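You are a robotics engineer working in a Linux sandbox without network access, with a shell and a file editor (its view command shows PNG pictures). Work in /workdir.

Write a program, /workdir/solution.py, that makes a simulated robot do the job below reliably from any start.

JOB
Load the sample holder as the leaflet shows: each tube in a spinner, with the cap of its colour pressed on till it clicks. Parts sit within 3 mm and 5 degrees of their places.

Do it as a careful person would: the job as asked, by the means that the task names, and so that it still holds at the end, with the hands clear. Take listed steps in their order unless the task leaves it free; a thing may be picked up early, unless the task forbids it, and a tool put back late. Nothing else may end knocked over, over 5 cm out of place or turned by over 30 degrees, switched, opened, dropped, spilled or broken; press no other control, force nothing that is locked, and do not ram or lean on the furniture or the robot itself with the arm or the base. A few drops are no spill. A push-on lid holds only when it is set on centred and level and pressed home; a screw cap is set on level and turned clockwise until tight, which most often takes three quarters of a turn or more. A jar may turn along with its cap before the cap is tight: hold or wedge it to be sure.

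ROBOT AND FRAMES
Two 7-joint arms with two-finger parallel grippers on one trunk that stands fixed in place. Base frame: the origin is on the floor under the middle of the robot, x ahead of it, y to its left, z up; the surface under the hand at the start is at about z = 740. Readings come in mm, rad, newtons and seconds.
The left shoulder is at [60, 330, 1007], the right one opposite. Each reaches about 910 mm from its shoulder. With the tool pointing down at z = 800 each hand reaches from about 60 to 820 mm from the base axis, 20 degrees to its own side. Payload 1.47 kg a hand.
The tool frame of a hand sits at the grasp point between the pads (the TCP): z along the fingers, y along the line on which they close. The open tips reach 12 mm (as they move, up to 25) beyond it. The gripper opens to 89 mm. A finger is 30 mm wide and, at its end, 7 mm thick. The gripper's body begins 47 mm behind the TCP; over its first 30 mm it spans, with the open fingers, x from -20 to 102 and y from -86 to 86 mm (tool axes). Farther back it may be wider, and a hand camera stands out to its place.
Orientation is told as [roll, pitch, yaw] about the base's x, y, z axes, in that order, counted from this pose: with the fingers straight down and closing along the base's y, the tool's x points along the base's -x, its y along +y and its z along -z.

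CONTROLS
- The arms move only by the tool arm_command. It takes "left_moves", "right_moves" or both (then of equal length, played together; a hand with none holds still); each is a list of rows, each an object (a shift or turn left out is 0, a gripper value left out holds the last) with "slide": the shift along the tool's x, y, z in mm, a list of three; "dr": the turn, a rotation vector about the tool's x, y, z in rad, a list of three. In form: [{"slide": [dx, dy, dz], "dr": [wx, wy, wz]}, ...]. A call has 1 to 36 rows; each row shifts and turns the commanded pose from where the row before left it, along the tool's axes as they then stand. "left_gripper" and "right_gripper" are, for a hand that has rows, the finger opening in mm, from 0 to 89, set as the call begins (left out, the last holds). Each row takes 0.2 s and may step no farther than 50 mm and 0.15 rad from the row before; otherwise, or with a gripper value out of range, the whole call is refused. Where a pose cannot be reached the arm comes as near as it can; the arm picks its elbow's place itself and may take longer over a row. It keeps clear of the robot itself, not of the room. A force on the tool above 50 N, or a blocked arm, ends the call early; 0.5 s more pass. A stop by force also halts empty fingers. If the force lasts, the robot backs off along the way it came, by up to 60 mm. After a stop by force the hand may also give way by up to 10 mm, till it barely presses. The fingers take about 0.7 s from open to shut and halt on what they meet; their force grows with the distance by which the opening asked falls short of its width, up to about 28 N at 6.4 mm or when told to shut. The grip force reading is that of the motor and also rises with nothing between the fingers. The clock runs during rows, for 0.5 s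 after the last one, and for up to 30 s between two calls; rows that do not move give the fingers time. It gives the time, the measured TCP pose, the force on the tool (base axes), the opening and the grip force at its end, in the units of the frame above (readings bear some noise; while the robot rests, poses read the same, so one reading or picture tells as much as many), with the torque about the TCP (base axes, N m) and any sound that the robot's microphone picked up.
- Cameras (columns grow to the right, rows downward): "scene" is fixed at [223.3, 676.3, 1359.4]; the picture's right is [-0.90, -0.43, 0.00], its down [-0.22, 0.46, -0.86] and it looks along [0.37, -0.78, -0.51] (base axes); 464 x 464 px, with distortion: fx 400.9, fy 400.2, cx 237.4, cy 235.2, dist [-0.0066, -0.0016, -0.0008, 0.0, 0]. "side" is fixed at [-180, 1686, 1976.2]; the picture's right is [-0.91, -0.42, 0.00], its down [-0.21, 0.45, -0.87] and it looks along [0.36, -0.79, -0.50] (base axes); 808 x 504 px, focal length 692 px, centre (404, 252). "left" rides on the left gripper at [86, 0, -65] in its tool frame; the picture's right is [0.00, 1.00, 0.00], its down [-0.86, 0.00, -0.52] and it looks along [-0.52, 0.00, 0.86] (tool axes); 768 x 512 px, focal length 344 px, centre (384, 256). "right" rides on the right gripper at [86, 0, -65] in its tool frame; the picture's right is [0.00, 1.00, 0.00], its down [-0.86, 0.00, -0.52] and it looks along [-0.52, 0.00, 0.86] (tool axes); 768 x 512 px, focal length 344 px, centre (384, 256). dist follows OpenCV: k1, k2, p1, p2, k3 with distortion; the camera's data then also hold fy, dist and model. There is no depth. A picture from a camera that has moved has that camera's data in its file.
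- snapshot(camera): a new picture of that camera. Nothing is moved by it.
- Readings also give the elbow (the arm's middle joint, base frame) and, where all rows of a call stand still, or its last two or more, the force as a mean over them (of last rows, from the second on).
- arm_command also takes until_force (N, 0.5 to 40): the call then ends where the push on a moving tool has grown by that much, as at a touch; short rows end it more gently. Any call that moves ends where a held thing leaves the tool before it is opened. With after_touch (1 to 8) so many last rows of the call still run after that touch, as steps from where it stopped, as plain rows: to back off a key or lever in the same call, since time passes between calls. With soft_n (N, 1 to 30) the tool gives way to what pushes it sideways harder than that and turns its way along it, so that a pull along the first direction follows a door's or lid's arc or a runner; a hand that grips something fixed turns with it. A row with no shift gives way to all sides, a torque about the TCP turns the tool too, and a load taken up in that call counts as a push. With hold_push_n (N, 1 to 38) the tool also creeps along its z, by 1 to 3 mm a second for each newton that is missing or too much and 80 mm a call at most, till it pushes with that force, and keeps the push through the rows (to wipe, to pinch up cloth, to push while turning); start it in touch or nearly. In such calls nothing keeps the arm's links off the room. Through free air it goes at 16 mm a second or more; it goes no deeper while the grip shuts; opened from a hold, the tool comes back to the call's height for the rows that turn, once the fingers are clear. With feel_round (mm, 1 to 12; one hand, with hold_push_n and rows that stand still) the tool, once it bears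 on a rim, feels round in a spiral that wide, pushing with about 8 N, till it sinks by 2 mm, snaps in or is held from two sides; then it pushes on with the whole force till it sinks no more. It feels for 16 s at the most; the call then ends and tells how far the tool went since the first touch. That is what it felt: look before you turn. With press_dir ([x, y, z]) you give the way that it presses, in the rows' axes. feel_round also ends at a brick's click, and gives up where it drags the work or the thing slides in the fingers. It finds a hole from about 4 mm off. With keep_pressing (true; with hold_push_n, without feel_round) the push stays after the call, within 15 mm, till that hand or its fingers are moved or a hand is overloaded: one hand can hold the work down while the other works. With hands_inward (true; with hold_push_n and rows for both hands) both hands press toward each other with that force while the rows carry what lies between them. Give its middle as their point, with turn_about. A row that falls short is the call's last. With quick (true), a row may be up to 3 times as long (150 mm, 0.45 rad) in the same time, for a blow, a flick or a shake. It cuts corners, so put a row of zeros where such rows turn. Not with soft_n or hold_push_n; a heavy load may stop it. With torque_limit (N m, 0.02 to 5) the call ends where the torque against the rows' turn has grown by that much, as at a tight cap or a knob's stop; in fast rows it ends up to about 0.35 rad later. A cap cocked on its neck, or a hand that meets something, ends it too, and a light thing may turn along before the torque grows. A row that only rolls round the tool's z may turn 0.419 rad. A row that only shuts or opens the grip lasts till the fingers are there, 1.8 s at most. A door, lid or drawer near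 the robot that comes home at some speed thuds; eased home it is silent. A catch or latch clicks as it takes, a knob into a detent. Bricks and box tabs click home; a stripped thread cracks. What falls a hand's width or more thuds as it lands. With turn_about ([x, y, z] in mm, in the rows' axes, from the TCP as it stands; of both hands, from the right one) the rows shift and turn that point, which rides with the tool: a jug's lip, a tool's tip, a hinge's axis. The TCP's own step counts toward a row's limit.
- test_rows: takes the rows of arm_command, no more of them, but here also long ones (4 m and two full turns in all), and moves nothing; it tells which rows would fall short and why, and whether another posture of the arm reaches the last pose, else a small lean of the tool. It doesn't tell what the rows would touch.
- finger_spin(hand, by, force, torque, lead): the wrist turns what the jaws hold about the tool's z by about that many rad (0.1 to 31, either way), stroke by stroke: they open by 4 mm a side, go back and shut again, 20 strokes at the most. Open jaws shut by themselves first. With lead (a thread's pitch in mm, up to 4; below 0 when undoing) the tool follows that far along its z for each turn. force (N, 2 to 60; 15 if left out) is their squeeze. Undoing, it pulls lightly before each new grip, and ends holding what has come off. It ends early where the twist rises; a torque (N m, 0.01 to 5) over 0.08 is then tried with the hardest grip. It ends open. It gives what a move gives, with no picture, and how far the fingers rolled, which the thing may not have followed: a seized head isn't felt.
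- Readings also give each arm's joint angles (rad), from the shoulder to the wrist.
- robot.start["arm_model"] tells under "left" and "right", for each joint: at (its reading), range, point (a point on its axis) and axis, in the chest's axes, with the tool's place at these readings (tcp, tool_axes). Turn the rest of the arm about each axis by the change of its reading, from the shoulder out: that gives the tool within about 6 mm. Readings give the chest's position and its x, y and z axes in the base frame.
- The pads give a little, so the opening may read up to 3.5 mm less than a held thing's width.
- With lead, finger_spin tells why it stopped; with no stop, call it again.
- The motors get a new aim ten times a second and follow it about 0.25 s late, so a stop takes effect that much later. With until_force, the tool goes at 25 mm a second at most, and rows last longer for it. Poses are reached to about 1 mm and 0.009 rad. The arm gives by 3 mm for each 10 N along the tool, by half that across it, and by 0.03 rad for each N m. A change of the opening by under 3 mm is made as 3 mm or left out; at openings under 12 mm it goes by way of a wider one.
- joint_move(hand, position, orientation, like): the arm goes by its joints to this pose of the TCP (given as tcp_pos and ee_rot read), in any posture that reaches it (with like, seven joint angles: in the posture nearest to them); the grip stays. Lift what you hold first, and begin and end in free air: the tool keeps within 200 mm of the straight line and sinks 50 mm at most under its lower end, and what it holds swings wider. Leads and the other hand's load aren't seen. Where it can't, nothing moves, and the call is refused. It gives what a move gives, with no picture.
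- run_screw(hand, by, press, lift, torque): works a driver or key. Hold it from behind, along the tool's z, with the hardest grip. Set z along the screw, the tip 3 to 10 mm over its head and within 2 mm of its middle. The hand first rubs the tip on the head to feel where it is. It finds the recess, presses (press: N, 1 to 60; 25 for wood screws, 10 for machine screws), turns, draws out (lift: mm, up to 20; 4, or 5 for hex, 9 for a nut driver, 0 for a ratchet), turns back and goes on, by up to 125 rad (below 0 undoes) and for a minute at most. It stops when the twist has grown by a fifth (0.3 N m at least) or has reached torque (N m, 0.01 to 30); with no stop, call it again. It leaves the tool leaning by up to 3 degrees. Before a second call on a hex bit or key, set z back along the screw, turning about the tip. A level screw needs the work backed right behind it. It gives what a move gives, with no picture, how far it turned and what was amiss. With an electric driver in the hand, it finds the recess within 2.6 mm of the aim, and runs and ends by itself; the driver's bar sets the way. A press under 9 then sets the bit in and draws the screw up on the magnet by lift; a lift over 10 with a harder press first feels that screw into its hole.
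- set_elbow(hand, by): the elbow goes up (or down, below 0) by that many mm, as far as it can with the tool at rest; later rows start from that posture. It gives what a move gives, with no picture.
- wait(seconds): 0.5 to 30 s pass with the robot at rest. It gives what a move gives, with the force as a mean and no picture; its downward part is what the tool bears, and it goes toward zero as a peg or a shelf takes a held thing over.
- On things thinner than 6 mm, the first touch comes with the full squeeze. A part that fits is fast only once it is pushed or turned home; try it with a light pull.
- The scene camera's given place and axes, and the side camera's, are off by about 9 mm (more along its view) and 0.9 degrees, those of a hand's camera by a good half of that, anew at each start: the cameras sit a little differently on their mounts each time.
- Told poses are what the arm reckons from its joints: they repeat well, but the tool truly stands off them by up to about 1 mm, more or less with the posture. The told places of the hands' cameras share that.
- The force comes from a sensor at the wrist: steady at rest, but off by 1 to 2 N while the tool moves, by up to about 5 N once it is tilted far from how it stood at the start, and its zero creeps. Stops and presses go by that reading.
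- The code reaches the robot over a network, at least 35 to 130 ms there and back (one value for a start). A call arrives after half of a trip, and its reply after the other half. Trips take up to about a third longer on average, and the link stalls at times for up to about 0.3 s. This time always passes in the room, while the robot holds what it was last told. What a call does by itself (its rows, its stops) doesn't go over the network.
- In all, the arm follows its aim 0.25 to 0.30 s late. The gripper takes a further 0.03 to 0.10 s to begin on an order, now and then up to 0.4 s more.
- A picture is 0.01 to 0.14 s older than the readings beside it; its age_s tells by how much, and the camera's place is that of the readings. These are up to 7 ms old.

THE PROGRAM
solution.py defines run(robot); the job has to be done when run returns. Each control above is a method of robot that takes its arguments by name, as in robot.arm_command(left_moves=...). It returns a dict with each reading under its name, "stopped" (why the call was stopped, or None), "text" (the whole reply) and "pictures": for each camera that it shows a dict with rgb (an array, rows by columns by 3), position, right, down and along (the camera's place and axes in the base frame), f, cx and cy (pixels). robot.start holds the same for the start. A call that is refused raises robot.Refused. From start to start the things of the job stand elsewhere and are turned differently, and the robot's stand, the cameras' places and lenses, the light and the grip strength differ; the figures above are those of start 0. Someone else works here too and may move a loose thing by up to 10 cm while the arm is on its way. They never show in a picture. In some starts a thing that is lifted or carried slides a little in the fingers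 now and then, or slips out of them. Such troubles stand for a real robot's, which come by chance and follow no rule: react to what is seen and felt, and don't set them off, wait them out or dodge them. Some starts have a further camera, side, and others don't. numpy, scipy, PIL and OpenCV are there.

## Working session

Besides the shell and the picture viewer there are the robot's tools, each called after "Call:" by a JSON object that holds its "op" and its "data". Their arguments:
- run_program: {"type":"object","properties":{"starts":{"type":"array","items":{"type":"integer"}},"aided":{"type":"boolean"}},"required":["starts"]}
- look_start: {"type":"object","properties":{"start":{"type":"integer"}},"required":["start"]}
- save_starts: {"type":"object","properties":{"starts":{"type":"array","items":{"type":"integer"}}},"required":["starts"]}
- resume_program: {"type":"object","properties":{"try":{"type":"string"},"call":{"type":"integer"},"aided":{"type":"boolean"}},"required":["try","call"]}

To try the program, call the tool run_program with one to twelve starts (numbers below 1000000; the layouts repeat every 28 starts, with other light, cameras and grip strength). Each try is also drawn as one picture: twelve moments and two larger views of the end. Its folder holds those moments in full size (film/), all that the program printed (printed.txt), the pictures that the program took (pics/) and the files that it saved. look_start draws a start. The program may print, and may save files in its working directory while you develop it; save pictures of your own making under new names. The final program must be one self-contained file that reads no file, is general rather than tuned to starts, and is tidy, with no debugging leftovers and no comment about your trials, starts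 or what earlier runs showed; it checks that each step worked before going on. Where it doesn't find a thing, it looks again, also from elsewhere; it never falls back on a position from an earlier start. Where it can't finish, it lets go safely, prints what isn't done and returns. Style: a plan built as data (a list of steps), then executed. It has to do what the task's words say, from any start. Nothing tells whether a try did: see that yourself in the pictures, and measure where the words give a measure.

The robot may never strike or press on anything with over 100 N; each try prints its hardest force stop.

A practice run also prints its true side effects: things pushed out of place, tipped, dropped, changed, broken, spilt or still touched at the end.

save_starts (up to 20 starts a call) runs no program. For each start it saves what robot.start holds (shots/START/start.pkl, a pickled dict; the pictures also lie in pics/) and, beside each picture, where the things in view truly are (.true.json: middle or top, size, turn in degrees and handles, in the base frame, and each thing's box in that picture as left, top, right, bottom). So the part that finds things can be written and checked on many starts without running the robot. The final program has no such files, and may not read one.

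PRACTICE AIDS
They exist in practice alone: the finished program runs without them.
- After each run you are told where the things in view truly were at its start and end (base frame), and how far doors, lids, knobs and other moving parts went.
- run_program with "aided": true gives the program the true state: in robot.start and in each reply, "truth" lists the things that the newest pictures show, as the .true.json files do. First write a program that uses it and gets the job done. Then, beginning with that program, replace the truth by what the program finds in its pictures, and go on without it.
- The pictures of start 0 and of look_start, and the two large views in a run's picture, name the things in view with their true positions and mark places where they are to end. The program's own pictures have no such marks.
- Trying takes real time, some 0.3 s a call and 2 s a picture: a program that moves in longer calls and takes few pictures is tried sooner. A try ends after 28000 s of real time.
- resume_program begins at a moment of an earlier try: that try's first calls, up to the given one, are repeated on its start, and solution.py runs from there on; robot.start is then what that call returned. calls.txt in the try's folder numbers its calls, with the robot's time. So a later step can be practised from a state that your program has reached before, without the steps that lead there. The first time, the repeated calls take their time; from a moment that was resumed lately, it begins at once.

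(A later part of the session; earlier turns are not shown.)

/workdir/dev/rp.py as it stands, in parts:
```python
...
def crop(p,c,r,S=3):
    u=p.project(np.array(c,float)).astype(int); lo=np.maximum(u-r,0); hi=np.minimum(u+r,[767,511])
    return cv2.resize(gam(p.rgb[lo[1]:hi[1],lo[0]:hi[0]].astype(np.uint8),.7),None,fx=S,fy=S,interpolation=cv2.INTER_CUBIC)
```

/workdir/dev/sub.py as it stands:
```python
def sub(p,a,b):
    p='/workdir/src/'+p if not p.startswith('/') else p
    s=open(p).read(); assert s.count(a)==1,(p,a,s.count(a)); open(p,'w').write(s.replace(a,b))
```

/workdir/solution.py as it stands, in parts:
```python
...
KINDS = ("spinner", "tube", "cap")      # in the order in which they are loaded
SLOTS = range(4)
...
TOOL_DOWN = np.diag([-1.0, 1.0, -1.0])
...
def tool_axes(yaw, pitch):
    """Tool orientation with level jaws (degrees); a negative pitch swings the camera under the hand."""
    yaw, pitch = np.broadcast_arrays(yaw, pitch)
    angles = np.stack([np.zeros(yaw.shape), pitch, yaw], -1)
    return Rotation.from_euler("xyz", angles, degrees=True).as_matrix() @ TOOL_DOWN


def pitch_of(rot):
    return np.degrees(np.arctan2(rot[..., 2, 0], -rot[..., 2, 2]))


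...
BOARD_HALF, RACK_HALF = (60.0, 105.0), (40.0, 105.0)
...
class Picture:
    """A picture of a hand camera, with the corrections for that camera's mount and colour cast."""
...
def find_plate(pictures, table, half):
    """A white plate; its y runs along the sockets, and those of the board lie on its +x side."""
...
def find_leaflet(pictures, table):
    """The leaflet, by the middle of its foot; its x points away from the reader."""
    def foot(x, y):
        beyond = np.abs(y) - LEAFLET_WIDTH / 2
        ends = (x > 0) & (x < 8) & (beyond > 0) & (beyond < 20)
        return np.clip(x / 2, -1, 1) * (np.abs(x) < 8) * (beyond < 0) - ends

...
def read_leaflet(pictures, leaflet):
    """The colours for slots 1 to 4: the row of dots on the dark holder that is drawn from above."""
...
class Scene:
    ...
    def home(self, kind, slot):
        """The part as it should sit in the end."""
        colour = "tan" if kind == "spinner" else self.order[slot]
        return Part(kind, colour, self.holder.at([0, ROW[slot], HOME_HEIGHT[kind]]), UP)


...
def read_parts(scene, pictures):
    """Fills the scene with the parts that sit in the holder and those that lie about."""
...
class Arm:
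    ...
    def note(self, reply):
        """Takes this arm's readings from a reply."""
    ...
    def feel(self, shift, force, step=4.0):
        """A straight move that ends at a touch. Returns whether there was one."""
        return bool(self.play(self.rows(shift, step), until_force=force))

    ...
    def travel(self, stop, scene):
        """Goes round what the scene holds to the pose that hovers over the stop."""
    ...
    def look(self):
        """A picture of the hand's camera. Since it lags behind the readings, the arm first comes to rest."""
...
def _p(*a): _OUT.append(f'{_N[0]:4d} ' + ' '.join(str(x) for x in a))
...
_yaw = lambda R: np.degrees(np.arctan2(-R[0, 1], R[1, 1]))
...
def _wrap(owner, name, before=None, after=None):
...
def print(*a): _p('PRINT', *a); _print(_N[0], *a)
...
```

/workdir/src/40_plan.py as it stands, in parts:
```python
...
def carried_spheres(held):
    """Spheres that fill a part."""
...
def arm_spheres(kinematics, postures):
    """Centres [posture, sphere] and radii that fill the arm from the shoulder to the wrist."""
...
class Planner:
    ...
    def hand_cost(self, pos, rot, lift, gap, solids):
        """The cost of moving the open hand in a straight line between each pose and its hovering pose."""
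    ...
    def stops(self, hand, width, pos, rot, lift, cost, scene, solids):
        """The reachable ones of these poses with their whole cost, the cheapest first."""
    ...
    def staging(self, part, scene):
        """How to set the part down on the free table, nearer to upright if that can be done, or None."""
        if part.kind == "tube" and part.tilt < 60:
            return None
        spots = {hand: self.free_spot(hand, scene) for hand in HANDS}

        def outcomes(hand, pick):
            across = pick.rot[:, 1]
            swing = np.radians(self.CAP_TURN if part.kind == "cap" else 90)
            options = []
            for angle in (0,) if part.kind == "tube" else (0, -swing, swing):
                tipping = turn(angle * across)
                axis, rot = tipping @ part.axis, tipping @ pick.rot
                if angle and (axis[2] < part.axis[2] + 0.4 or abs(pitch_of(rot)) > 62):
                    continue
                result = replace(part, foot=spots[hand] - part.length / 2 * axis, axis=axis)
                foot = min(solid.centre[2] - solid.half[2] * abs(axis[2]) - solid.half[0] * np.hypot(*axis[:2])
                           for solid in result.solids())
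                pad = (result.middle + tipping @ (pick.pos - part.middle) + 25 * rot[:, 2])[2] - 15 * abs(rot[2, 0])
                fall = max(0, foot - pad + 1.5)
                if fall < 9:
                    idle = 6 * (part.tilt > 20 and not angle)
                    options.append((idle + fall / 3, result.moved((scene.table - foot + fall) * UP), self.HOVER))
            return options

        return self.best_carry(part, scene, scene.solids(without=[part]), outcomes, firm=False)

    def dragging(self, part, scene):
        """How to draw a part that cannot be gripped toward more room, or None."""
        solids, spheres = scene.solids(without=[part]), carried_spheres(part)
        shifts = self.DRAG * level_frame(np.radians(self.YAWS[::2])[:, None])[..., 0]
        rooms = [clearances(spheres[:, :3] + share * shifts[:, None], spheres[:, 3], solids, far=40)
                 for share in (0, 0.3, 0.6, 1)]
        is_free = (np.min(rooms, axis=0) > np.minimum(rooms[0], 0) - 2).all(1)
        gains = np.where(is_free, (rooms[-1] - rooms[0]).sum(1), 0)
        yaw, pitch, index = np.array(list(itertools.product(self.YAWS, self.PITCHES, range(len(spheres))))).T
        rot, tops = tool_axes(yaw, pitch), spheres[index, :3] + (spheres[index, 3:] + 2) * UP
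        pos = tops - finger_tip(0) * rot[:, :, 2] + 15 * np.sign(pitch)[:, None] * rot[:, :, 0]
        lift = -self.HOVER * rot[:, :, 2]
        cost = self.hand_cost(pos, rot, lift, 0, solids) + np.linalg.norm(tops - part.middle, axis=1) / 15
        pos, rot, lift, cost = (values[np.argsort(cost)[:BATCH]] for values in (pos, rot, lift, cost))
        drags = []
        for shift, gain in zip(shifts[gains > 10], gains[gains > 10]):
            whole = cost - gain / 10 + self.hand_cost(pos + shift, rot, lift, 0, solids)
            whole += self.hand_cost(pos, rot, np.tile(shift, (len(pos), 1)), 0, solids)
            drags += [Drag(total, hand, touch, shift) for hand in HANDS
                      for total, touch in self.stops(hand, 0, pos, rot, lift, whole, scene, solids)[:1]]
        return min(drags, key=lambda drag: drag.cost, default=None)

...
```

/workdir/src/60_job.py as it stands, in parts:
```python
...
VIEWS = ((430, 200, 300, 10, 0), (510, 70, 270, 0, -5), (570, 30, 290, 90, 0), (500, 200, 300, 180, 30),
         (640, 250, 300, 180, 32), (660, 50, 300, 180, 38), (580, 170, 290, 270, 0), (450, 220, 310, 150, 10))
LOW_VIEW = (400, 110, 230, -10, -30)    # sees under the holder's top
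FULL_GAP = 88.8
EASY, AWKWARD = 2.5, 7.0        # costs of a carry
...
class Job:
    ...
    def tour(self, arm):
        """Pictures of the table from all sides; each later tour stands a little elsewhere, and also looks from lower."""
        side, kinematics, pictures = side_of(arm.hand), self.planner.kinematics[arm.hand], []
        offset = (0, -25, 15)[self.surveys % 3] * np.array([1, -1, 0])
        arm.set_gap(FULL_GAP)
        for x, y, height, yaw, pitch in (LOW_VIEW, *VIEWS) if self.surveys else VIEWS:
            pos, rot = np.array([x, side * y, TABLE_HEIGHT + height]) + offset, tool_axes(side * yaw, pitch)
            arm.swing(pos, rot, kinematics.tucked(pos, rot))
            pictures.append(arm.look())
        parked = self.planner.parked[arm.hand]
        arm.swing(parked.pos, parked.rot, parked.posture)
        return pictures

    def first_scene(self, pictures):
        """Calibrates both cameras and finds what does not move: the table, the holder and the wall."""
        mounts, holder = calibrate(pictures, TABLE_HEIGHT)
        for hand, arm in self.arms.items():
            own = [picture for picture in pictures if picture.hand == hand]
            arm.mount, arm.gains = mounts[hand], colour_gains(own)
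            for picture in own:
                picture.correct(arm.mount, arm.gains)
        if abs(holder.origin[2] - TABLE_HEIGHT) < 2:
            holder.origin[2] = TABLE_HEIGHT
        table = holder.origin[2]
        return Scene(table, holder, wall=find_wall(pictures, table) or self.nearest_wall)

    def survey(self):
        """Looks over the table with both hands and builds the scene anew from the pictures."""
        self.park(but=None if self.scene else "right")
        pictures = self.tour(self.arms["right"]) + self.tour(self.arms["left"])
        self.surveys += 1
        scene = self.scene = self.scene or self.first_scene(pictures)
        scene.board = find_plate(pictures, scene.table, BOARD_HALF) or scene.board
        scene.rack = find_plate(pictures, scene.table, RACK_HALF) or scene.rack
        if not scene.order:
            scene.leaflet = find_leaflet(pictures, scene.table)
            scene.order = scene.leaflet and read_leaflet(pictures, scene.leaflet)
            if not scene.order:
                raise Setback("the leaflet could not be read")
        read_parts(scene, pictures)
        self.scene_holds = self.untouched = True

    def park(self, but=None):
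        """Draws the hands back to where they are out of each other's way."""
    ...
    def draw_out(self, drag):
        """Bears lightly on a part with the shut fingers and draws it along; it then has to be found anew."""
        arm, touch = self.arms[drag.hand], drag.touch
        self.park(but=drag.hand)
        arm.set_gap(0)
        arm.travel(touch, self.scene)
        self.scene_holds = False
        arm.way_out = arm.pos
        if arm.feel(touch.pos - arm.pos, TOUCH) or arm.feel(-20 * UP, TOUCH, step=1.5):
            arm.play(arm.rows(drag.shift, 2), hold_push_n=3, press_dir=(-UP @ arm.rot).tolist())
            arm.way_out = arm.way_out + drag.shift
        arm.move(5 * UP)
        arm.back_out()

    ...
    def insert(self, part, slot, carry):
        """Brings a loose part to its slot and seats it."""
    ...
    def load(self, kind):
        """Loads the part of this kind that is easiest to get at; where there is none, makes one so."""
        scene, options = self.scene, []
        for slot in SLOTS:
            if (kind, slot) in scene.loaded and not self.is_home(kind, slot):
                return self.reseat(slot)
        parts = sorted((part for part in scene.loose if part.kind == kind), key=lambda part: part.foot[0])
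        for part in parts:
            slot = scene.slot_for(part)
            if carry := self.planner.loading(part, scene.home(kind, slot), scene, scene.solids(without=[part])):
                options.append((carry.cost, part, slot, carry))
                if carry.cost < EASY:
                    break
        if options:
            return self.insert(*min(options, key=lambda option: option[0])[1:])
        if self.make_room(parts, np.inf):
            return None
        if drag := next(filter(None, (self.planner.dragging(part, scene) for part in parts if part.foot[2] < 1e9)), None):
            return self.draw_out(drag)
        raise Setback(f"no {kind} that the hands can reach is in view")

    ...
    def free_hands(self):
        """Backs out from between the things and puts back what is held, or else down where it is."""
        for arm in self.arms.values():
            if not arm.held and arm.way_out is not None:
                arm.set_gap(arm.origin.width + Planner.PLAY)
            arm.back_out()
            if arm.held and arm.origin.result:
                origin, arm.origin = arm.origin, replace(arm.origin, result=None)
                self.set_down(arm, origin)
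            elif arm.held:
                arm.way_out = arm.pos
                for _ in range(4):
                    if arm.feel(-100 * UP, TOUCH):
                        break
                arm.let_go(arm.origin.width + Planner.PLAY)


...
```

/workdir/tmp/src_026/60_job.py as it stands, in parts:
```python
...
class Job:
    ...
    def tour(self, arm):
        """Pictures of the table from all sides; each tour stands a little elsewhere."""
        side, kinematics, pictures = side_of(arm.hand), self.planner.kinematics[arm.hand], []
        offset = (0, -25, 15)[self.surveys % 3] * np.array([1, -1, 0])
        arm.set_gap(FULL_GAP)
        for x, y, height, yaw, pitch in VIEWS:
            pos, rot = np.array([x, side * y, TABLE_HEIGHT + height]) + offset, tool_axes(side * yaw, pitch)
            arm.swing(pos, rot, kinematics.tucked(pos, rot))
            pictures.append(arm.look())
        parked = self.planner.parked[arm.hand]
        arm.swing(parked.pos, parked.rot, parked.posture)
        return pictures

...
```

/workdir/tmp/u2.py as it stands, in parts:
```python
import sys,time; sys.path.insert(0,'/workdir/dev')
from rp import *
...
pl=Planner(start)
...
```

```bash
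cd /workdir && cat dev/sub.py && cat > tmp/e1.py <<'EOF'
import sys; sys.path.insert(0,'/workdir/dev')
from sub import sub
sub('60_job.py','''LOW_VIEW = (400, 110, 230, -10, -30)    # sees under the holder's top
''','''# Those from which it sees under the holder's top, with x and y counted from the holder.
LOW_VIEWS = ((-230, 130, 230, -25, -30), (-250, 30, 230, -5, -35), (-220, -70, 230, 10, -30))
''')
sub('60_job.py','''        """Pictures of the table from all sides; each later tour stands a little elsewhere, and also looks from lower."""''','''        """Pictures of the table from all sides; each tour stands a little elsewhere."""''')
sub('60_job.py','''in (LOW_VIEW, *VIEWS) if self.surveys else VIEWS:''','''in VIEWS:''')
sub('60_job.py','''    def first_scene(self, pictures):''','''    def low_tour(self, arm):
        """Pictures from those of the low views that are clear of what the scene holds."""
        scene, solids, pictures = self.scene, self.scene.solids(), []
        for *offset, yaw, pitch in LOW_VIEWS:
            pose = (scene.holder.origin + [offset], tool_axes([yaw], pitch), np.zeros((1, 3)))
            cost = self.planner.hand_cost(*pose, FULL_GAP, solids)
            for _, stop in self.planner.stops(arm.hand, FULL_GAP, *pose, cost, scene, solids):
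                arm.travel(stop, scene)
                pictures.append(arm.look())
        self.park()
        return pictures

    def first_scene(self, pictures):''')
sub('60_job.py','''        read_parts(scene, pictures)
        self.scene_holds''','''        read_parts(scene, pictures)
        if len(scene.loaded) + len(scene.loose) < len(KINDS) * len(SLOTS):
            read_parts(scene, pictures + self.low_tour(self.arms["left"]))
        self.scene_holds''')
sub('60_job.py','''        if drag := next(filter(None, (self.planner.dragging(part, scene) for part in parts if part.foot[2] < 1e9)), None):
            return self.draw_out(drag)
''','''        if drag := next(filter(None, (self.planner.dragging(part, scene) for part in parts)), None):
            return self.draw_out(drag)
''')
sub('40_plan.py','''        solids, spheres = scene.solids(without=[part]), carried_spheres(part)
        shifts = self.DRAG''','''        if part.kind == "tube" and part.tilt < 60:
            return None
        solids, spheres = scene.solids(without=[part]), carried_spheres(part)
        shifts = self.DRAG''')
sub('60_job.py','''            if not arm.held and arm.way_out is not None:
''','''            if not arm.held and arm.way_out is not None and arm.origin:
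''')
sub('60_job.py','''        arm.way_out = arm.pos
        if arm.feel(touch.pos''','''        arm.way_out, arm.origin = arm.pos, None
        if arm.feel(touch.pos''')
EOF
python3 tmp/e1.py && cat > dev/resume.py <<'EOF'


# practice only: takes calibration and fixtures from the record of the try that is resumed
_NAME = open('/workdir/tmp/resume_name').read().strip()
_Job = Job
def Job(robot):
    start, log = pickle.load(open(f'/workdir/runs/{_NAME}/rec.pkl', 'rb'))
    last, first = start, []
    for n, a, r in log:
        if isinstance(r, str): continue
        if n != 'snapshot': last = r; continue
        h = a['camera']; v = r['pictures'][h]
        first.append(Picture(dict(v, rgb=cv2.imdecode(v['rgb'], 1)), h, np.array(last[h + '_tcp_pos']), Rotation.from_euler('xyz', last[h + '_ee_rot']).as_matrix() @ TOOL_DOWN, last[h + '_finger_gap']))
        if len(first) == 2 * len(VIEWS): break
    del log
    now, robot.start = robot.start, start
    job = _Job(robot)
    robot.start = now
    for arm in job.arms.values(): arm.note(now)
    sc = job.scene = job.first_scene(first)
    sc.board, sc.rack, sc.leaflet = find_plate(first, sc.table, BOARD_HALF), find_plate(first, sc.table, RACK_HALF), find_leaflet(first, sc.table)
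    sc.order = read_leaflet(first, sc.leaflet)
    job.surveys = 1
    return job
_wrap(_Job, 'draw_out', lambda j, d: _p('DRAG', d.hand, f'{d.cost:.1f}', d.touch.pos.round(), f'y{_yaw(d.touch.rot):.0f} p{pitch_of(d.touch.rot):.0f}', d.shift.round()))
_load = _Job.load; _MISS = [0]
def _load2(job, kind):
    if kind != 'spinner': raise RuntimeError('enough')
    try: _load(job, kind); _MISS[0] = 0
    except Setback as e:
        _MISS[0] += 'can reach' in str(e)
        if _MISS[0] >= 2: raise RuntimeError('gave up: ' + str(e))
        raise
_Job.load = _load2
EOF
echo 'if [ "$1" = resume ]; then cat dev/resume.py >> solution.py; fi' >> build.sh
echo 024_start231 > tmp/resume_name; ./build.sh resume; diff tmp/src_026/60_job.py src/60_job.py; sed -n 194,198p runs/024_start231/calls.txt
cat > tmp/u6.py <<'EOF'
import sys; sys.path.insert(0,'/workdir/tmp')
from u2 import *
sc.loaded={('spinner',s):sc.home('spinner',s) for s in range(3)}; sc.loose=tubes; solids=sc.solids()
for *offset,yaw,pitch in LOW_VIEWS:
    pose=(sc.holder.origin+[offset],tool_axes([yaw],pitch),np.zeros((1,3)))
    cost=pl.hand_cost(*pose,FULL_GAP,solids)
    for c,stop in pl.stops('left',FULL_GAP,*pose,cost,sc,solids):
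        print(offset,round(c,1),stop.posture,arm_spheres(pl.kinematics['left'],stop.posture)[0][0,1:3].round().tolist())
EOF
python3 tmp/u6.py
```

```text
def sub(p,a,b):
    p='/workdir/src/'+p if not p.startswith('/') else p
    s=open(p).read(); assert s.count(a)==1,(p,a,s.count(a)); open(p,'w').write(s.replace(a,b))
5a6,7
> # Those from which it sees under the holder's top, with x and y counted from the holder.
> LOW_VIEWS = ((-230, 130, 230, -25, -30), (-250, 30, 230, -5, -35), (-220, -70, 230, 10, -30))
42a45,56
>     def low_tour(self, arm):
>         """Pictures from those of the low views that are clear of what the scene holds."""
>         scene, solids, pictures = self.scene, self.scene.solids(), []
>         for *offset, yaw, pitch in LOW_VIEWS:
>             pose = (scene.holder.origin + [offset], tool_axes([yaw], pitch), np.zeros((1, 3)))
>             cost = self.planner.hand_cost(*pose, FULL_GAP, solids)
>             for _, stop in self.planner.stops(arm.hand, FULL_GAP, *pose, cost, scene, solids):
>                 arm.travel(stop, scene)
>                 pictures.append(arm.look())
>         self.park()
>         return pictures
> 
69a84,85
>         if len(scene.loaded) + len(scene.loose) < len(KINDS) * len(SLOTS):
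>             read_parts(scene, pictures + self.low_tour(self.arms["left"]))
152a169,182
>     def draw_out(self, drag):
>         """Bears lightly on a part with the shut fingers and draws it along; it then has to be found anew."""
>         arm, touch = self.arms[drag.hand], drag.touch
>         self.park(but=drag.hand)
>         arm.set_gap(0)
>         arm.travel(touch, self.scene)
>         self.scene_holds = False
>         arm.way_out, arm.origin = arm.pos, None
>         if arm.feel(touch.pos - arm.pos, TOUCH) or arm.feel(-20 * UP, TOUCH, step=1.5):
>             arm.play(arm.rows(drag.shift, 2), hold_push_n=3, press_dir=(-UP @ arm.rot).tolist())
>             arm.way_out = arm.way_out + drag.shift
>         arm.move(5 * UP)
>         arm.back_out()
> 
270c300,301
<         for part in sorted((part for part in scene.loose if part.kind == kind), key=lambda part: part.foot[0]):
---
>         parts = sorted((part for part in scene.loose if part.kind == kind), key=lambda part: part.foot[0])
>         for part in parts:
278,279c309,313
<         if not self.make_room([part for part in scene.loose if part.kind == kind], np.inf):
<             raise Setback(f"no {kind} that the hands can reach is in view")
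---
>         if self.make_room(parts, np.inf):
>             return None
>         if drag := next(filter(None, (self.planner.dragging(part, scene) for part in parts)), None):
>             return self.draw_out(drag)
>         raise Setback(f"no {kind} that the hands can reach is in view")
322c356
<             if not arm.held and arm.way_out is not None:
---
>             if not arm.held and arm.way_out is not None and arm.origin:
194 341.8 s joint_move
195 341.9 s snapshot
196 345.5 s joint_move
197 362.5 s joint_move
198 363.4 s joint_move
[-230, 130, 230] 0.8 [ 1.24 -0.85 -0.8   2.72 -0.97  0.73 -2.46] [[32.0, 528.0, 1228.0], [74.0, 585.0, 1182.0]]
[-250, 30, 230] 0.2 [ 0.77 -0.42  0.    2.62 -0.73  0.57 -1.9 ] [[8.0, 381.0, 1296.0], [68.0, 442.0, 1296.0]]
[-220, -70, 230] 0.2 [ 0.94 -0.    0.    2.14 -0.63  0.86 -1.64] [[90.0, 289.0, 1300.0], [159.0, 339.0, 1300.0]]
```

Call:
{"op": "resume_program", "data": {"try": "024_start231", "call": 196, "aided": true}}

```text
start 231: the program ran to its end; ended at 1001 s after 358 calls; force stops 0; side effects: none; picture: runs/027_start231/film.png
truly, at the start (base frame, mm): spinner middle [493.0, 132.0, 767.0], turned 54.0 degrees; spinner middle [705.0, 45.0, 767.0], turned 169.0 degrees; spinner middle [563.0, 6.0, 767.0], turned 44.0 degrees; spinner middle [669.0, -299.0, 767.0], turned -89.0 degrees; red sample tube middle [765.0, 263.0, 841.0], turned -85.0 degrees; yellow sample tube middle [661.0, 254.0, 841.0], turned -85.0 degrees; blue sample tube middle [816.0, 268.0, 841.0], turned -85.0 degrees; green sample tube middle [713.0, 259.0, 841.0], turned -85.0 degrees; red cap middle [500.0, 85.0, 747.0], turned -39.0 degrees; yellow cap middle [516.0, -188.0, 759.0], turned -37.0 degrees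; blue cap middle [574.0, 53.0, 747.0], turned -71.0 degrees; green cap middle [490.0, -150.0, 759.0], turned 0.0 degrees; thumb nut middle [540.0, 570.0, 767.0], turned -90.0 degrees; thumb nut middle [540.0, 510.0, 767.0], turned -90.0 degrees; thumb nut middle [605.0, 570.0, 767.0], turned -90.0 degrees; spinner board middle [536.0, -195.0, 757.0], turned -97.0 degrees
truly, at the end (base frame, mm): spinner middle [645.0, 118.0, 816.0], turned 100.0 degrees; spinner middle [670.0, 34.0, 765.0], turned 102.0 degrees; spinner middle [645.0, 66.0, 816.0], turned 120.0 degrees; spinner middle [645.0, 14.0, 816.0], turned -150.0 degrees; red sample tube middle [765.0, 263.0, 841.0], turned -85.0 degrees; yellow sample tube middle [661.0, 254.0, 841.0], turned -85.0 degrees; blue sample tube middle [816.0, 268.0, 841.0], turned -85.0 degrees; green sample tube middle [713.0, 259.0, 841.0], turned -85.0 degrees; red cap middle [500.0, 85.0, 747.0], turned -39.0 degrees; yellow cap middle [446.0, -29.0, 747.0], turned -22.0 degrees; blue cap middle [574.0, 53.0, 747.0], turned -71.0 degrees; green cap middle [401.0, 60.0, 747.0], turned 15.0 degrees; spinner board middle [536.0, -195.0, 757.0], turned -97.0 degrees; thumb nut middle [540.0, 510.0, 767.0], turned -90.0 degrees; thumb nut middle [540.0, 570.0, 767.0], turned -90.0 degrees
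67 load spinner 4 of 4: no spinner that the hands can reach is in view
291 load spinner 4 of 4: no spinner that the hands can reach is in view
ing handling of the above exception, another exception occurred:

Traceback (most recent call last):
  File "solution.py", line 1953, in run
    try: _run(_Rec(robot))
         ~~~~^^^^^^^^^^^^^
  File "solution.py", line 1892, in run
    execute(plan, job)
    ~~~~~~~^^^^^^^^^^^
  File "solution.py", line 1883, in execute
    step.action()
    ~~~~~~~~~~~^^
  File "solution.py", line 1991, in _load2
    if _MISS[0] >= 2: raise RuntimeError('gave up: ' + str(e))
                      ^^^^^^^^^^^^^^^^^^^^^^^^^^^^^^^^^^^^^^^^
RuntimeError: gave up: no spinner that the hands can reach is in view

calls 358 cpu 194
```

```bash
cd /workdir && cut -c1-220 runs/027_start231/log.txt | head -40; ls runs/027_start231/pics | head -80 | tr '\n' ' '
```

```text
  67 SURVEY loaded s0:0.5 s1:0.6 s2:0.4 loose ['rt764,262', 'yt661,254', 'bt816,267', 'gt712,258', 'ts660,45t92', 'rc499,85', 'yc445,-29', 'bc573,53', 'gc401,60']
  67 PRINT load spinner 4 of 4: no spinner that the hands can reach is in view
 134 SURVEY loaded s0:0.8 s1:0.9 s2:0.7 loose ['rt764,263', 'yt661,254', 'bt816,267', 'gt713,258', 'ts660,45t93', 'rc499,85', 'yc445,-29', 'bc573,53', 'gc401,60']
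 134 DRAG left 24.1 [689.  45. 803.] y-180 p15 [45.  0.  0.]
 140   feel 60 4.0N False pos [689.7  44.5 802.3] F [-0.5  0.7  0.1] gap 0.0
 141   feel 20 4.0N True pos [689.5  44.2 798.4] F [-0.4  0.5  0.8] gap 0.0
 212 SURVEY loaded s0:0.8 s1:0.4 s2:0.3 loose ['rt764,263', 'yt661,254', 'bt816,267', 'gt712,258', 'ts663,45t93', 'rc499,85', 'yc445,-29', 'bc573,53', 'gc401,60']
 212 DRAG left 2.0 [684.  45. 799.] y-180 p0 [ 39. -22.   0.]
 218   feel 60 4.0N False pos [684.3  45.2 798.7] F [-0.5 -0.2  0.4] gap 0.0
 219   feel 20 4.0N True pos [684.9  45.  796.2] F [-0.3 -0.1  1.4] gap 0.0
 291 SURVEY loaded s0:0.7 s1:0.2 s2:0.3 loose ['rt764,263', 'yt661,254', 'bt816,267', 'gt712,258', 'rc499,85', 'yc445,-29', 'bc573,53', 'gc401,60']
 291 PRINT load spinner 4 of 4: no spinner that the hands can reach is in view
 358 SURVEY loaded s0:0.9 s1:0.6 s2:0.4 loose ['rt764,263', 'yt661,254', 'bt816,267', 'gt713,258', 'rc499,85', 'yc445,-29', 'bc573,53', 'gc401,60']
 358 Traceback (most recent call last):
  File "solution.py", line 1988, in _load2
    try: _load(job, kind); _MISS[0] = 0
         ~~~~~^^^^^^^^^^^
  File "solution.py", line 1791, in load
    raise Setback(f"no {kind} that the hands can reach is in view")
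<run_path>.Setback: no spinner that the hands can reach is in view

During handling of the above exception, another exception occurred:

Traceback (most recent call last):
  File "solution.py", line 1953, in run
    try: _run(_Rec(robot))
         ~~~~^^^^^^^^^^^^^
  File "solution.py", line 1892, in run
    execute(plan, job)
    ~~~~~~~^^^^^^^^^^^
  File "solution.py", line 1883, in execute
    step.action()
    ~~~~~~~~~~~^^
  File "solution.py", line 1991, in _load2
    if _MISS[0] >= 2: raise RuntimeError('gave up: ' + str(e))
                      ^^^^^^^^^^^^^^^^^^^^^^^^^^^^^^^^^^^^^^^^
RuntimeError: gave up: no spinner that the hands can reach is in view

235_right.json 235_right.png 239_right.json 239_right.png 242_right.json 242_right.png 245_right.json 245_right.png 248_right.json 248_right.png 251_right.json 251_right.png 254_right.json 254_right.png 258_right.json 258_right.png 263_left.json 263_left.png 266_left.json 266_left.png 269_left.json 269_left.png 273_left.json 273_left.png 276_left.json 276_left.png 279_left.json 279_left.png 282_left.json 282_left.png 285_left.json 285_left.png 291_left.json 291_left.png 294_left.json 294_left.png 297_left.json 297_left.png 307_right.json 307_right.png 310_right.json 310_right.png 313_right.json 313_right.png 316_right.json 316_right.png 319_right.json 319_right.png 322_right.json 322_right.png 326_right.json 326_right.png 329_right.json 329_right.png 334_left.json 334_left.png 337_left.json 337_left.png 340_left.json 340_left.png 343_left.json 343_left.png 347_left.json 347_left.png 350_left.json 350_left.png 353_left.json 353_left.png 356_left.json 356_left.png 362_left.json 362_left.png 365_left.json 365_left.png 368_left.json 368_left.png 390_right.json 390_right.png 393_right.json 393_right.png 
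```

View /workdir/runs/027_start231/film.png

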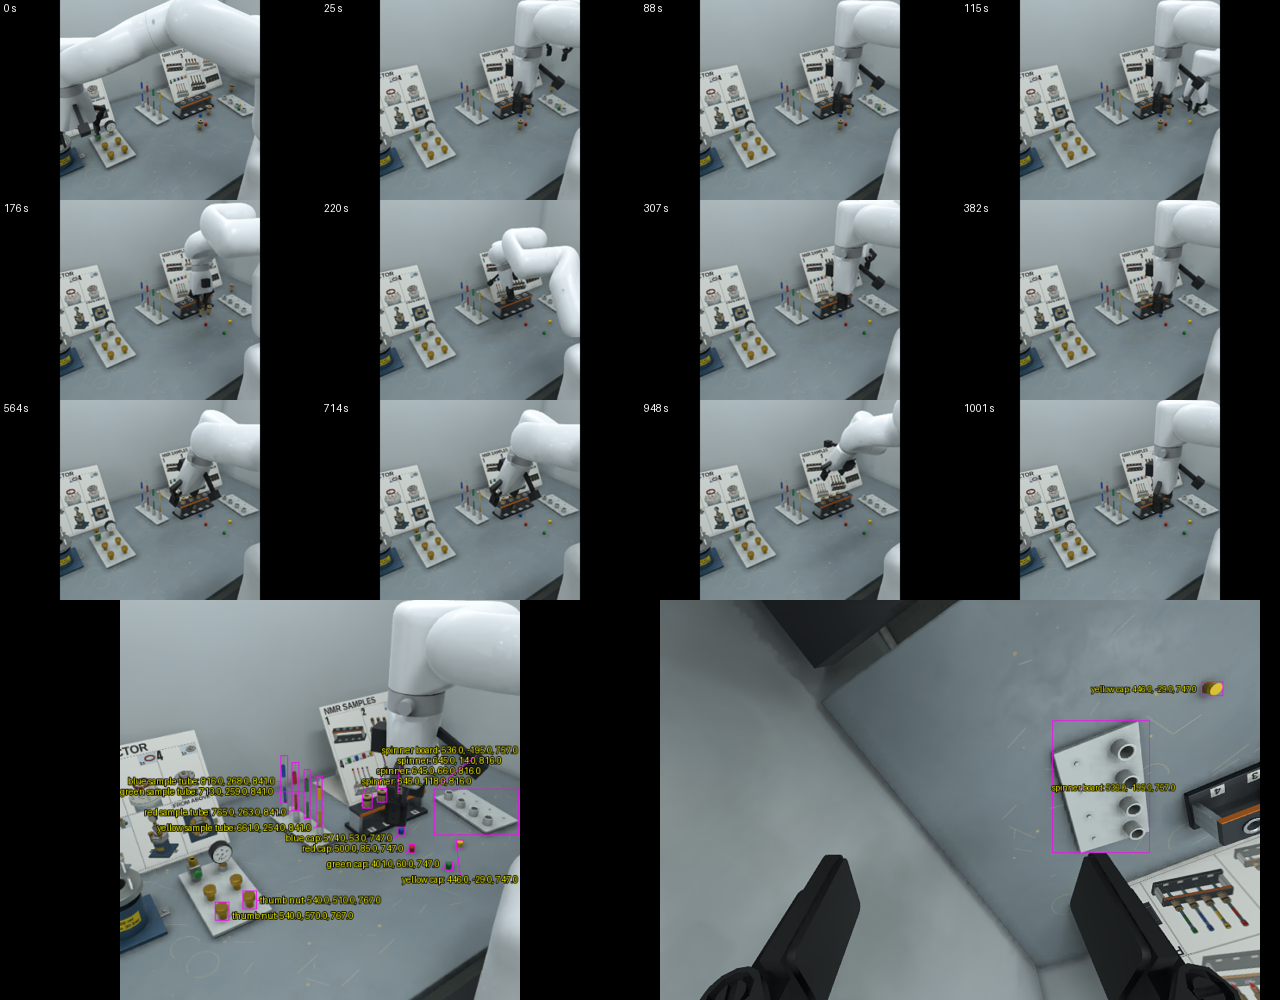

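```bash
cd /workdir && cat > tmp/u7.py <<'EOF'
import sys; sys.path.insert(0,'/workdir/dev')
from rp import *
start,log=pickle.load(open('/workdir/runs/027_start231/rec.pkl','rb'))
out=[];last=start
for i,(n,a,r) in enumerate(log,1):
    if isinstance(r,str): continue
    if 138<i<146 or 216<i<224: print(i,n,{k:v for k,v in a.items() if 'moves' not in k},r['left_tcp_pos'],r['left_ft_force'],r['stopped'],r['text'][-200:] if 'hold_push_n' in a else '')
    if n!='snapshot': last=r; continue
    if 222<i<=291:
        h=a['camera']; v=r['pictures'][h]
        p=Picture(dict(v,rgb=cv2.imdecode(v['rgb'],1)),h,np.array(last[h+'_tcp_pos']),Rotation.from_euler('xyz',last[h+'_ee_rot']).as_matrix()@TOOL_DOWN,last[h+'_finger_gap'])
        c=crop(p,[670,34,765],45,3); im=np.zeros((270,270,3),np.uint8); im[:c.shape[0],:c.shape[1]]=c[:270,:270]; out.append(im)
        T=[t for t in r['truth'] if t['name']=='spinner' and t['centre'][2]<800]
        if T and len(out)>15: print(i,T)
out+=[np.zeros_like(out[0])]*(20-len(out))
cv2.imwrite('tmp/o.png',np.vstack([np.hstack(out[i:i+5]) for i in range(0,20,5)])[...,::-1])
EOF
python3 tmp/u7.py
```

```text
139 joint_move {'hand': 'left', 'position': [673.6476635861716, 44.648808658030944, 860.5951559913383], 'orientation': [0.0, 0.2617993877991496, -3.1415926535897927], 'like': [0.46404045903992697, 0.6459166779918508, 0.0, 1.5171758478591315, -0.17066915943138164, 0.7507217663938274, 0.575643299899538]} [673.5, 44.1, 860.2] [-0.7, 0.3, -0.4] None 
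140 arm_command {'until_force': 4.0} [689.7, 44.5, 802.3] [-0.5, 0.7, 0.1] None 
141 arm_command {'until_force': 4.0} [689.5, 44.2, 798.4] [-0.4, 0.5, 0.8] stopped in row 7 (left hand): the force on the tool changed by as much as was asked; the commanded pose now lies on the row's line, as far along as the tool got 
142 arm_command {'hold_push_n': 3, 'press_dir': [-0.2570805518921552, -0.0019327786677493138, 0.9663880453552013]} [734.5, 45.1, 776.8] [-0.8, 0.0, 0.4] None 
right_elbow: [-106.0, -224.9, 1230.0]
left joints allow a turn about the tool's z of: [3.84, -2.967]
chest position: [0.1, 0.2, 1007.0]
chest axes: [[1.0, 0.0, 0.0], [0.0, 1.0, 0.0], [0.0, 0.0, 1.0]]
143 arm_command {} [734.8, 44.3, 781.8] [-1.0, 0.4, -0.2] None 
144 arm_command {} [717.4, 43.8, 860.3] [-0.3, 0.2, -0.5] None 
145 joint_move {'hand': 'left', 'position': [551.344075913232, 265.4165448680324, 1068.9998808630476], 'orientation': [-0.10406252547437878, 0.09953809540430969, 1.825690511931421], 'like': [-0.06789931566354007, -0.056433462614005614, 0.16899999999999998, 1.8465985568948975, 0.07015817349416631, 1.2190504644018214, -1.2290921363442209]} [551.2, 265.3, 1068.5] [-0.4, 0.2, 0.0] None 
217 joint_move {'hand': 'left', 'position': [684.1160806381729, 45.04404981603786, 859.3251272487005], 'orientation': [0.0, 0.0, -3.1415926535897927], 'like': [0.4287677181483104, 0.8955906360613942, 0.0, 1.0205753198585634, -1.44468207507311e-05, 1.2255280168450862, 0.4287633670468809]} [684.8, 45.0, 859.2] [-0.1, 0.2, 0.0] None 
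218 arm_command {'until_force': 4.0} [684.3, 45.2, 798.7] [-0.5, -0.2, 0.4] None 
219 arm_command {'until_force': 4.0} [684.9, 45.0, 796.2] [-0.3, -0.1, 1.4] stopped in row 6 (left hand): the force on the tool changed by as much as was asked; the commanded pose now lies on the row's line, as far along as the tool got 
220 arm_command {'hold_push_n': 3, 'press_dir': [0.0019999986666669337, 0.001999994666670934, 0.9999960000053337]} [717.8, 25.5, 782.2] [-0.2, -0.1, 0.5] None 913]
right_elbow: [-105.9, -225.0, 1230.9]
left joints allow a turn about the tool's z of: [0.0, 0.0]
chest position: [0.1, 0.2, 1007.0]
chest axes: [[1.0, 0.0, 0.0], [0.0, 1.0, 0.0], [0.0, 0.0, 1.0]]
221 arm_command {} [717.0, 25.0, 786.5] [-0.3, 0.1, 0.2] None 
222 arm_command {} [717.1, 24.7, 787.4] [-0.2, 0.0, 0.4] None 
223 joint_move {'hand': 'left', 'position': [682.4086334276084, 189.8698971988989, 1020.1896515133818], 'orientation': [0.11515105661569014, 0.11431476625581327, 2.2729261428525804], 'like': [0.0984004562243066, 0.6050443582573295, 0.10533333333333333, 1.063732371263265, 0.10210544899611088, 1.4607003096012143, -0.7010614242294804]} [681.5, 190.0, 1020.2] [0.2, -0.4, 0.2] None 
277 [{'name': 'spinner', 'centre': [670.0, 34.0, 765.0], 'size': [25.0, 25.0, 55.0], 'yaw': 102.0, 'tilt': 90, 'foot_top_z': [749.0, 780.0]}]
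282 [{'name': 'spinner', 'centre': [670.0, 34.0, 765.0], 'size': [25.0, 25.0, 55.0], 'yaw': 102.0, 'tilt': 90, 'foot_top_z': [749.0, 780.0]}]
285 [{'name': 'spinner', 'centre': [670.0, 34.0, 765.0], 'size': [25.0, 25.0, 55.0], 'yaw': 102.0, 'tilt': 90, 'foot_top_z': [749.0, 780.0]}]
288 [{'name': 'spinner', 'centre': [670.0, 34.0, 765.0], 'size': [25.0, 25.0, 55.0], 'yaw': 102.0, 'tilt': 90, 'foot_top_z': [749.0, 780.0]}]
```

View /workdir/tmp/o.png

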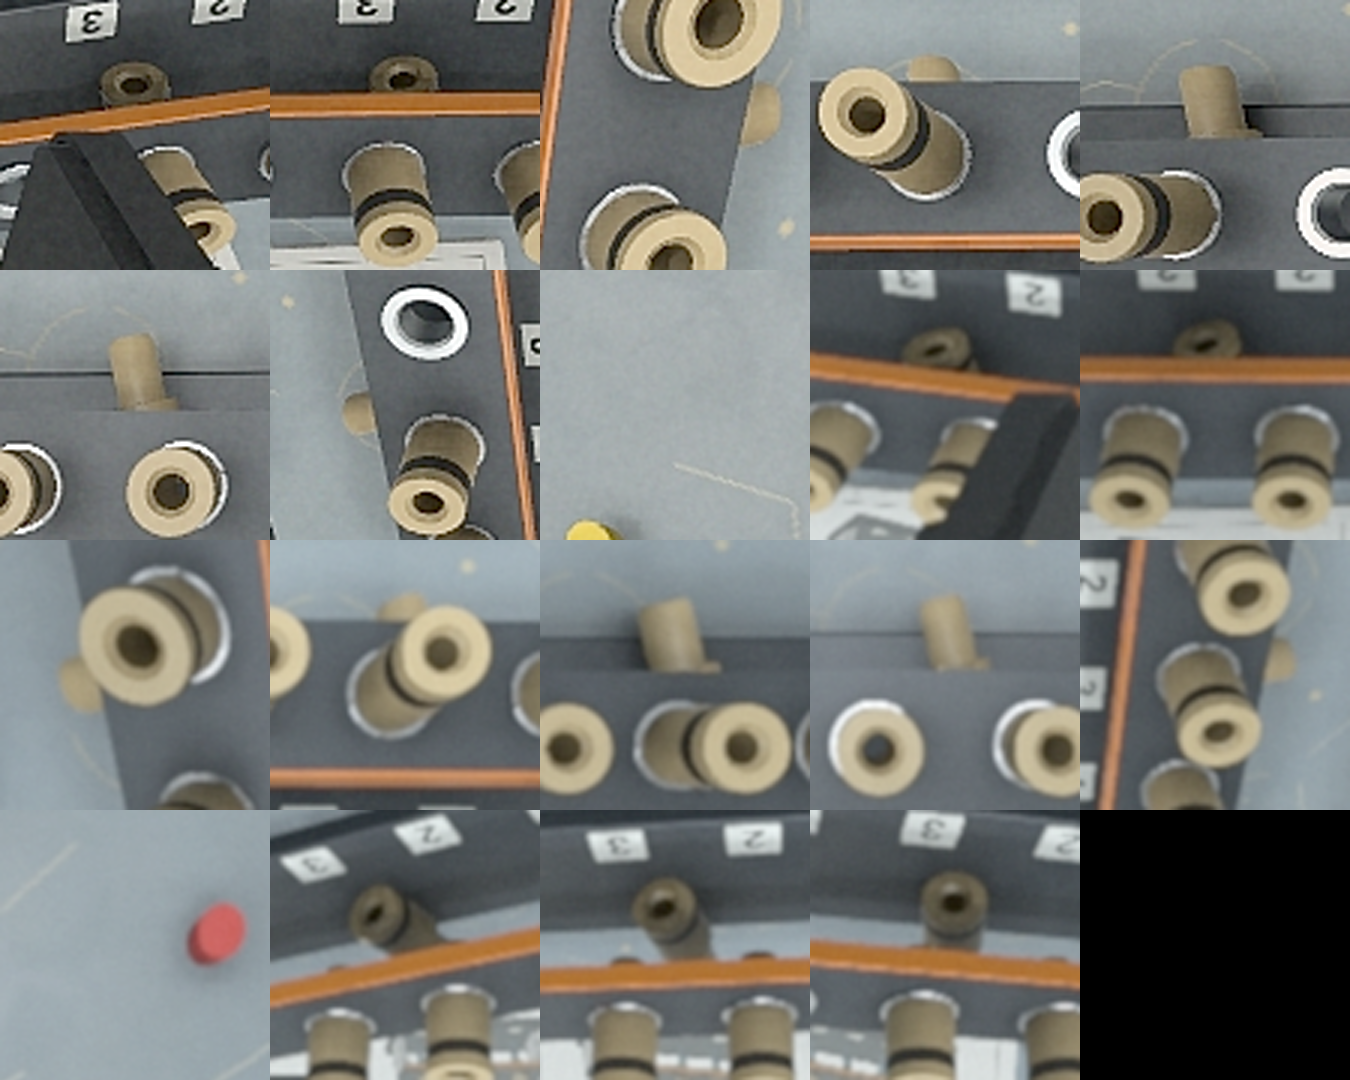

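```bash
cd /workdir; cat src/20_picture.py | sed -n 1,110p; cat src/30_kin.py
```

```text
# Pictures, and fitting parts to them

# Logarithms of red / green and blue / green, with the room's grey at zero.
HUES = {"tan": (0.18, -0.32), "yellow": (0.22, -1.2), "orange": (0.65, -1.1),
        "red": (1.1, -0.1), "green": (-0.73, -0.6), "blue": (-0.42, 0.62)}
# Mixes of red, green and blue that are zero on anything grey and high on the colour.
CONTRASTS = {"tan": (0.7, 0.3, -1.0), "yellow": (0.6, 0.4, -1.0), "red": (1.0, -0.5, -0.5),
             "green": (-0.6, 1.0, -0.4), "blue": (-0.6, -0.4, 1.0)}
SHADED_RIM = 0.3        # pixels by which shading draws the border of a colour inward


class Picture:
    """A picture of a hand camera, with the corrections for that camera's mount and colour cast."""

    def __init__(self, shot, hand, tcp, tool, gap):
        self.hand, self.tcp, self.tool, self.gap = hand, tcp, tool, gap
        self.rgb = np.asarray(shot["rgb"])[..., :3]
        self.focal = float(shot["f"])
        self.centre = np.array([shot["cx"], shot["cy"]], float) - 0.5
        self.told_eye = np.array(shot["position"], float)
        self.told_axes = Rotation.from_matrix(np.column_stack([shot["right"], shot["down"], shot["along"]])).as_matrix()
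        self.correct(np.zeros(6), np.ones(3))

    def correct(self, mount, gains):
        """Applies the mount's shift and turn (in the camera's axes) and the gains of the three colours."""
        self.eye = self.told_eye + self.told_axes @ mount[:3]
        self.axes = self.told_axes @ turn(mount[3:])
        self.gains = gains
        self.layers = {}

    def project(self, points):
        local = (points - self.eye) @ self.axes
        return self.centre + self.focal * local[..., :2] / np.maximum(local[..., 2:], 1e-3)

    def layer(self, name):
        """One value a pixel: "light", "clear" of the hand, "is <colour>", or the contrast of a colour."""
        if name not in self.layers:
            if name == "light":
                image = self.rgb.mean(2, dtype=np.float32)
            elif name == "clear":
                image = self.clear_of_hand()
            elif name == "hue":
                image = self.hues()
            elif name.startswith("is "):
                image = self.layer("hue") == list(HUES).index(name[3:])
            else:
                image = self.rgb @ (self.gains * CONTRASTS[name]).astype(np.float32)
                self.layers = {other: kept for other, kept in self.layers.items() if other not in CONTRASTS}
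            self.layers[name] = image
        return self.layers[name]

    def clear_of_hand(self):
        """One for each pixel that the fingers do not cover."""
        mask = np.ones(self.rgb.shape[:2], np.uint8)
        spheres = finger_spheres(self.gap)
        centres = self.tcp + spheres[:, :3] @ self.tool.T
        margins = np.where(np.abs(spheres[:, 1]) > self.gap / 2 + 5, 3.0, 0.8)
        sizes = self.focal * (spheres[:, 3] + margins) / ((centres - self.eye) @ self.axes[:, 2])
        for pixel, size in zip(self.project(centres), sizes):
            if 0 < size < 400:
                cv2.circle(mask, (round(pixel[0]), round(pixel[1])), round(size), 0, -1)
        return mask

    def hues(self):
        """Index into HUES of each pixel's colour, or -1 for a grey one."""
        smooth = cv2.GaussianBlur(self.rgb.astype(np.float32), (0, 0), 0.8)
        red, green, blue = np.moveaxis(np.log(smooth * self.gains + 6), 2, 0)
        chroma = np.stack([red - green, blue - green], -1)
        strength = np.linalg.norm(chroma, axis=-1)
        hue = (chroma @ unit(list(HUES.values())).T).argmax(-1)
        warm = hue < 3
        hue[warm] = np.where(strength < 0.58, 0, np.where(chroma[..., 0] < 0.36 * strength, 1, 2))[warm]
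        return np.where(strength > np.where(warm, 0.24, 0.33), hue, -1).astype(np.int8)

    def sample(self, name, points):
        """The layer's value at each point in space; zero outside the picture."""
        pixels = self.project(points)
        return map_coordinates(self.layer(name), [pixels[..., 1], pixels[..., 0]], np.float32, order=1)

    def sees(self, points, screens=()):
        """Which points are in the picture, hidden neither by the fingers nor by one of the solids."""
        seen = self.sample("clear", points) > 0.99
        for solid in screens:
            seen &= solid.entry(self.eye, points) > 1
        return seen

    def across(self, points, tangents, outward):
        """The normals of an edge as this camera sees it."""
        normals = unit(np.cross(self.eye - points, tangents))
        return normals * np.sign((normals * outward).sum(1, keepdims=True))

    def edge_offsets(self, name, points, normals, reach, sign=1):
        """How far along each normal the layer falls most steeply, and by how much a pixel."""
        scale = np.linalg.norm(points - self.eye, axis=1) / self.focal
        span = np.ceil(reach / np.median(scale)) + 3
        steps = np.arange(-span, span + 0.1, 0.5)
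        probes = points[:, None] + (scale[:, None] * steps)[..., None] * normals[:, None]
        slope = -2 * sign * gaussian_filter1d(self.sample(name, probes), 1.6, axis=1, order=1, mode="nearest")
        best = (slope * (1 - 0.5 * (steps / span) ** 2))[:, 3:-3].argmax(1) + 3
        before, peak, after = (slope[np.arange(len(points)), best + k] for k in (-1, 0, 1))
        nudge = np.clip(0.5 * (after - before) / np.maximum(2 * peak - before - after, 1e-6), -1, 1)
        pixels = self.project(probes[:, [0, -1]])
        inside = ((pixels > 0) & (pixels < np.array(self.rgb.shape[1::-1]) - 1)).all((1, 2))
        return (steps[best] + 0.5 * nudge) * scale, peak * inside


def robust_step(rates, offsets, weights, scale, pull, spread):
    """Least squares that discounts offsets far beyond the scale, drawn toward pull within spread."""
    step = np.zeros(rates.shape[1])
    for width in scale * np.array([4, 2, 1, 1, 1]):
# Kinematics

class Kinematics:
    """One arm's forward and inverse kinematics, for many postures at once."""

    TWISTS = (0.0, -0.35, 0.35, -0.8, 0.8)
    LEAST_BEND = 0.72

    def __init__(self, start, hand):
        model = start["arm_model"][hand]
        chest = np.array(start["chest axes"], float).T
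        origin = np.array(start["chest position"], float)
        self.rest = np.array(model["at"], float)
        self.limits = np.array(model["range"], float)
        self.points = np.array(model["point"], float) @ chest.T + origin
        self.axes = unit(np.array(model["axis"], float) @ chest.T)
        self.tcp = chest @ np.array(model["tcp"], float) + origin
        self.tool = Rotation.from_matrix(chest @ np.array(model["tool_axes"], float).T).as_matrix()
        self.shoulder = self.points[1]

    def forward(self, postures):
        """TCP, tool axes, joint points and joint axes of each posture."""
        postures = np.atleast_2d(postures)
        rot = np.tile(np.eye(3), (len(postures), 1, 1))
        shift = np.zeros((len(postures), 3))
        points, axes = [], []
        for point, axis, change in zip(self.points, self.axes, (postures - self.rest).T):
            points.append(rot @ point + shift)
            axes.append(rot @ axis)
            rot = rot @ turn(change[:, None] * axis)
            shift = points[-1] - rot @ point
        return rot @ self.tcp + shift, rot @ self.tool, np.stack(points, 1), np.stack(axes, 1)

    def follow(self, postures, pos, rot, keep_twist=False, rounds=8):
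        """The postures that the least joint motion leads to, and whether each reaches its pose."""
        postures = np.array(np.atleast_2d(postures), float)
        for _ in range(rounds):
            tcp, tool, points, axes = self.forward(postures)
            error = np.hstack([(pos - tcp) / 300, turn_between(tool, rot)])
            rates = np.concatenate([np.cross(axes, tcp[:, None] - points) / 300, axes], 2)
            if keep_twist:
                rates[:, 2] = 0
            normal = np.swapaxes(rates, 1, 2) @ rates + 3e-4 * np.eye(6)
            step = (rates @ np.linalg.solve(normal, error[..., None]))[..., 0]
            postures += step / np.maximum(1, np.abs(step).max(1, keepdims=True) / 0.4)
        return postures, np.linalg.norm(error, axis=1) < 3e-3

    def solve(self, pos, rot):
        """Postures [pose, twist, joint] for the poses, and which of them are usable."""
        pos, rot = np.atleast_2d(pos), np.reshape(rot, (-1, 3, 3))
        count = len(self.TWISTS)
        pos, rot = np.repeat(pos, count, 0), np.repeat(rot, count, 0)
        seeds = np.tile([0.0, 0.4, 0.0, 1.7, 0.0, 0.9, 0.0], (len(pos), 1))
        seeds[:, 2] = np.tile(self.TWISTS, len(pos) // count)
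        reach = pos - 220 * rot[:, :, 2] - self.shoulder
        seeds[:, 0] = np.arctan2(reach[:, 1], reach[:, 0]) * self.axes[0, 2] - 0.6 * seeds[:, 2]
        _, tool, _, axes = self.forward(seeds)
        offset = Rotation.from_matrix(rot @ np.swapaxes(tool, 1, 2)).as_quat()
        seeds[:, 6] = 2 * np.arctan2((offset[:, :3] * axes[:, 6]).sum(1), offset[:, 3])
        postures, reached = self.follow(seeds, pos, rot, keep_twist=True, rounds=18)
        postures[:, 6] = (postures[:, 6] + np.pi) % (2 * np.pi) - np.pi
        return postures.reshape(-1, count, 7), (reached & self.usable(postures)).reshape(-1, count)

    def tucked(self, pos, rot):
        """The posture for this pose in which a drawn-back elbow leans toward the trunk, away from the walls."""
        return self.solve(pos, rot)[0][0, self.TWISTS.index(0.35)]

    def usable(self, postures, spare=0.1):
        """Within the joint ranges, neither stretched out nor with the wrist folded over."""
        inside = (postures > self.limits[:, 0] + spare) & (postures < self.limits[:, 1] - spare)
        return (inside.all(-1) & (postures[..., 3] > self.LEAST_BEND) & (postures[..., 3] < 2.85)
                & (postures[..., 5] > 0.15) & (np.abs(postures[..., 4]) < 1.9))

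    @staticmethod
    def strain(postures):
        """How awkward a posture is; zero for an easy one."""
        q = np.moveaxis(postures, -1, 0)
        return (0.6 * np.abs(q[2]) + 4 * np.maximum(0, 1.1 - q[3]) + 4 * np.maximum(0, 0.55 - q[5])
                + 0.3 * np.abs(q[4]) + 4 * np.maximum(0, np.abs(q[6]) - 2.7))
```

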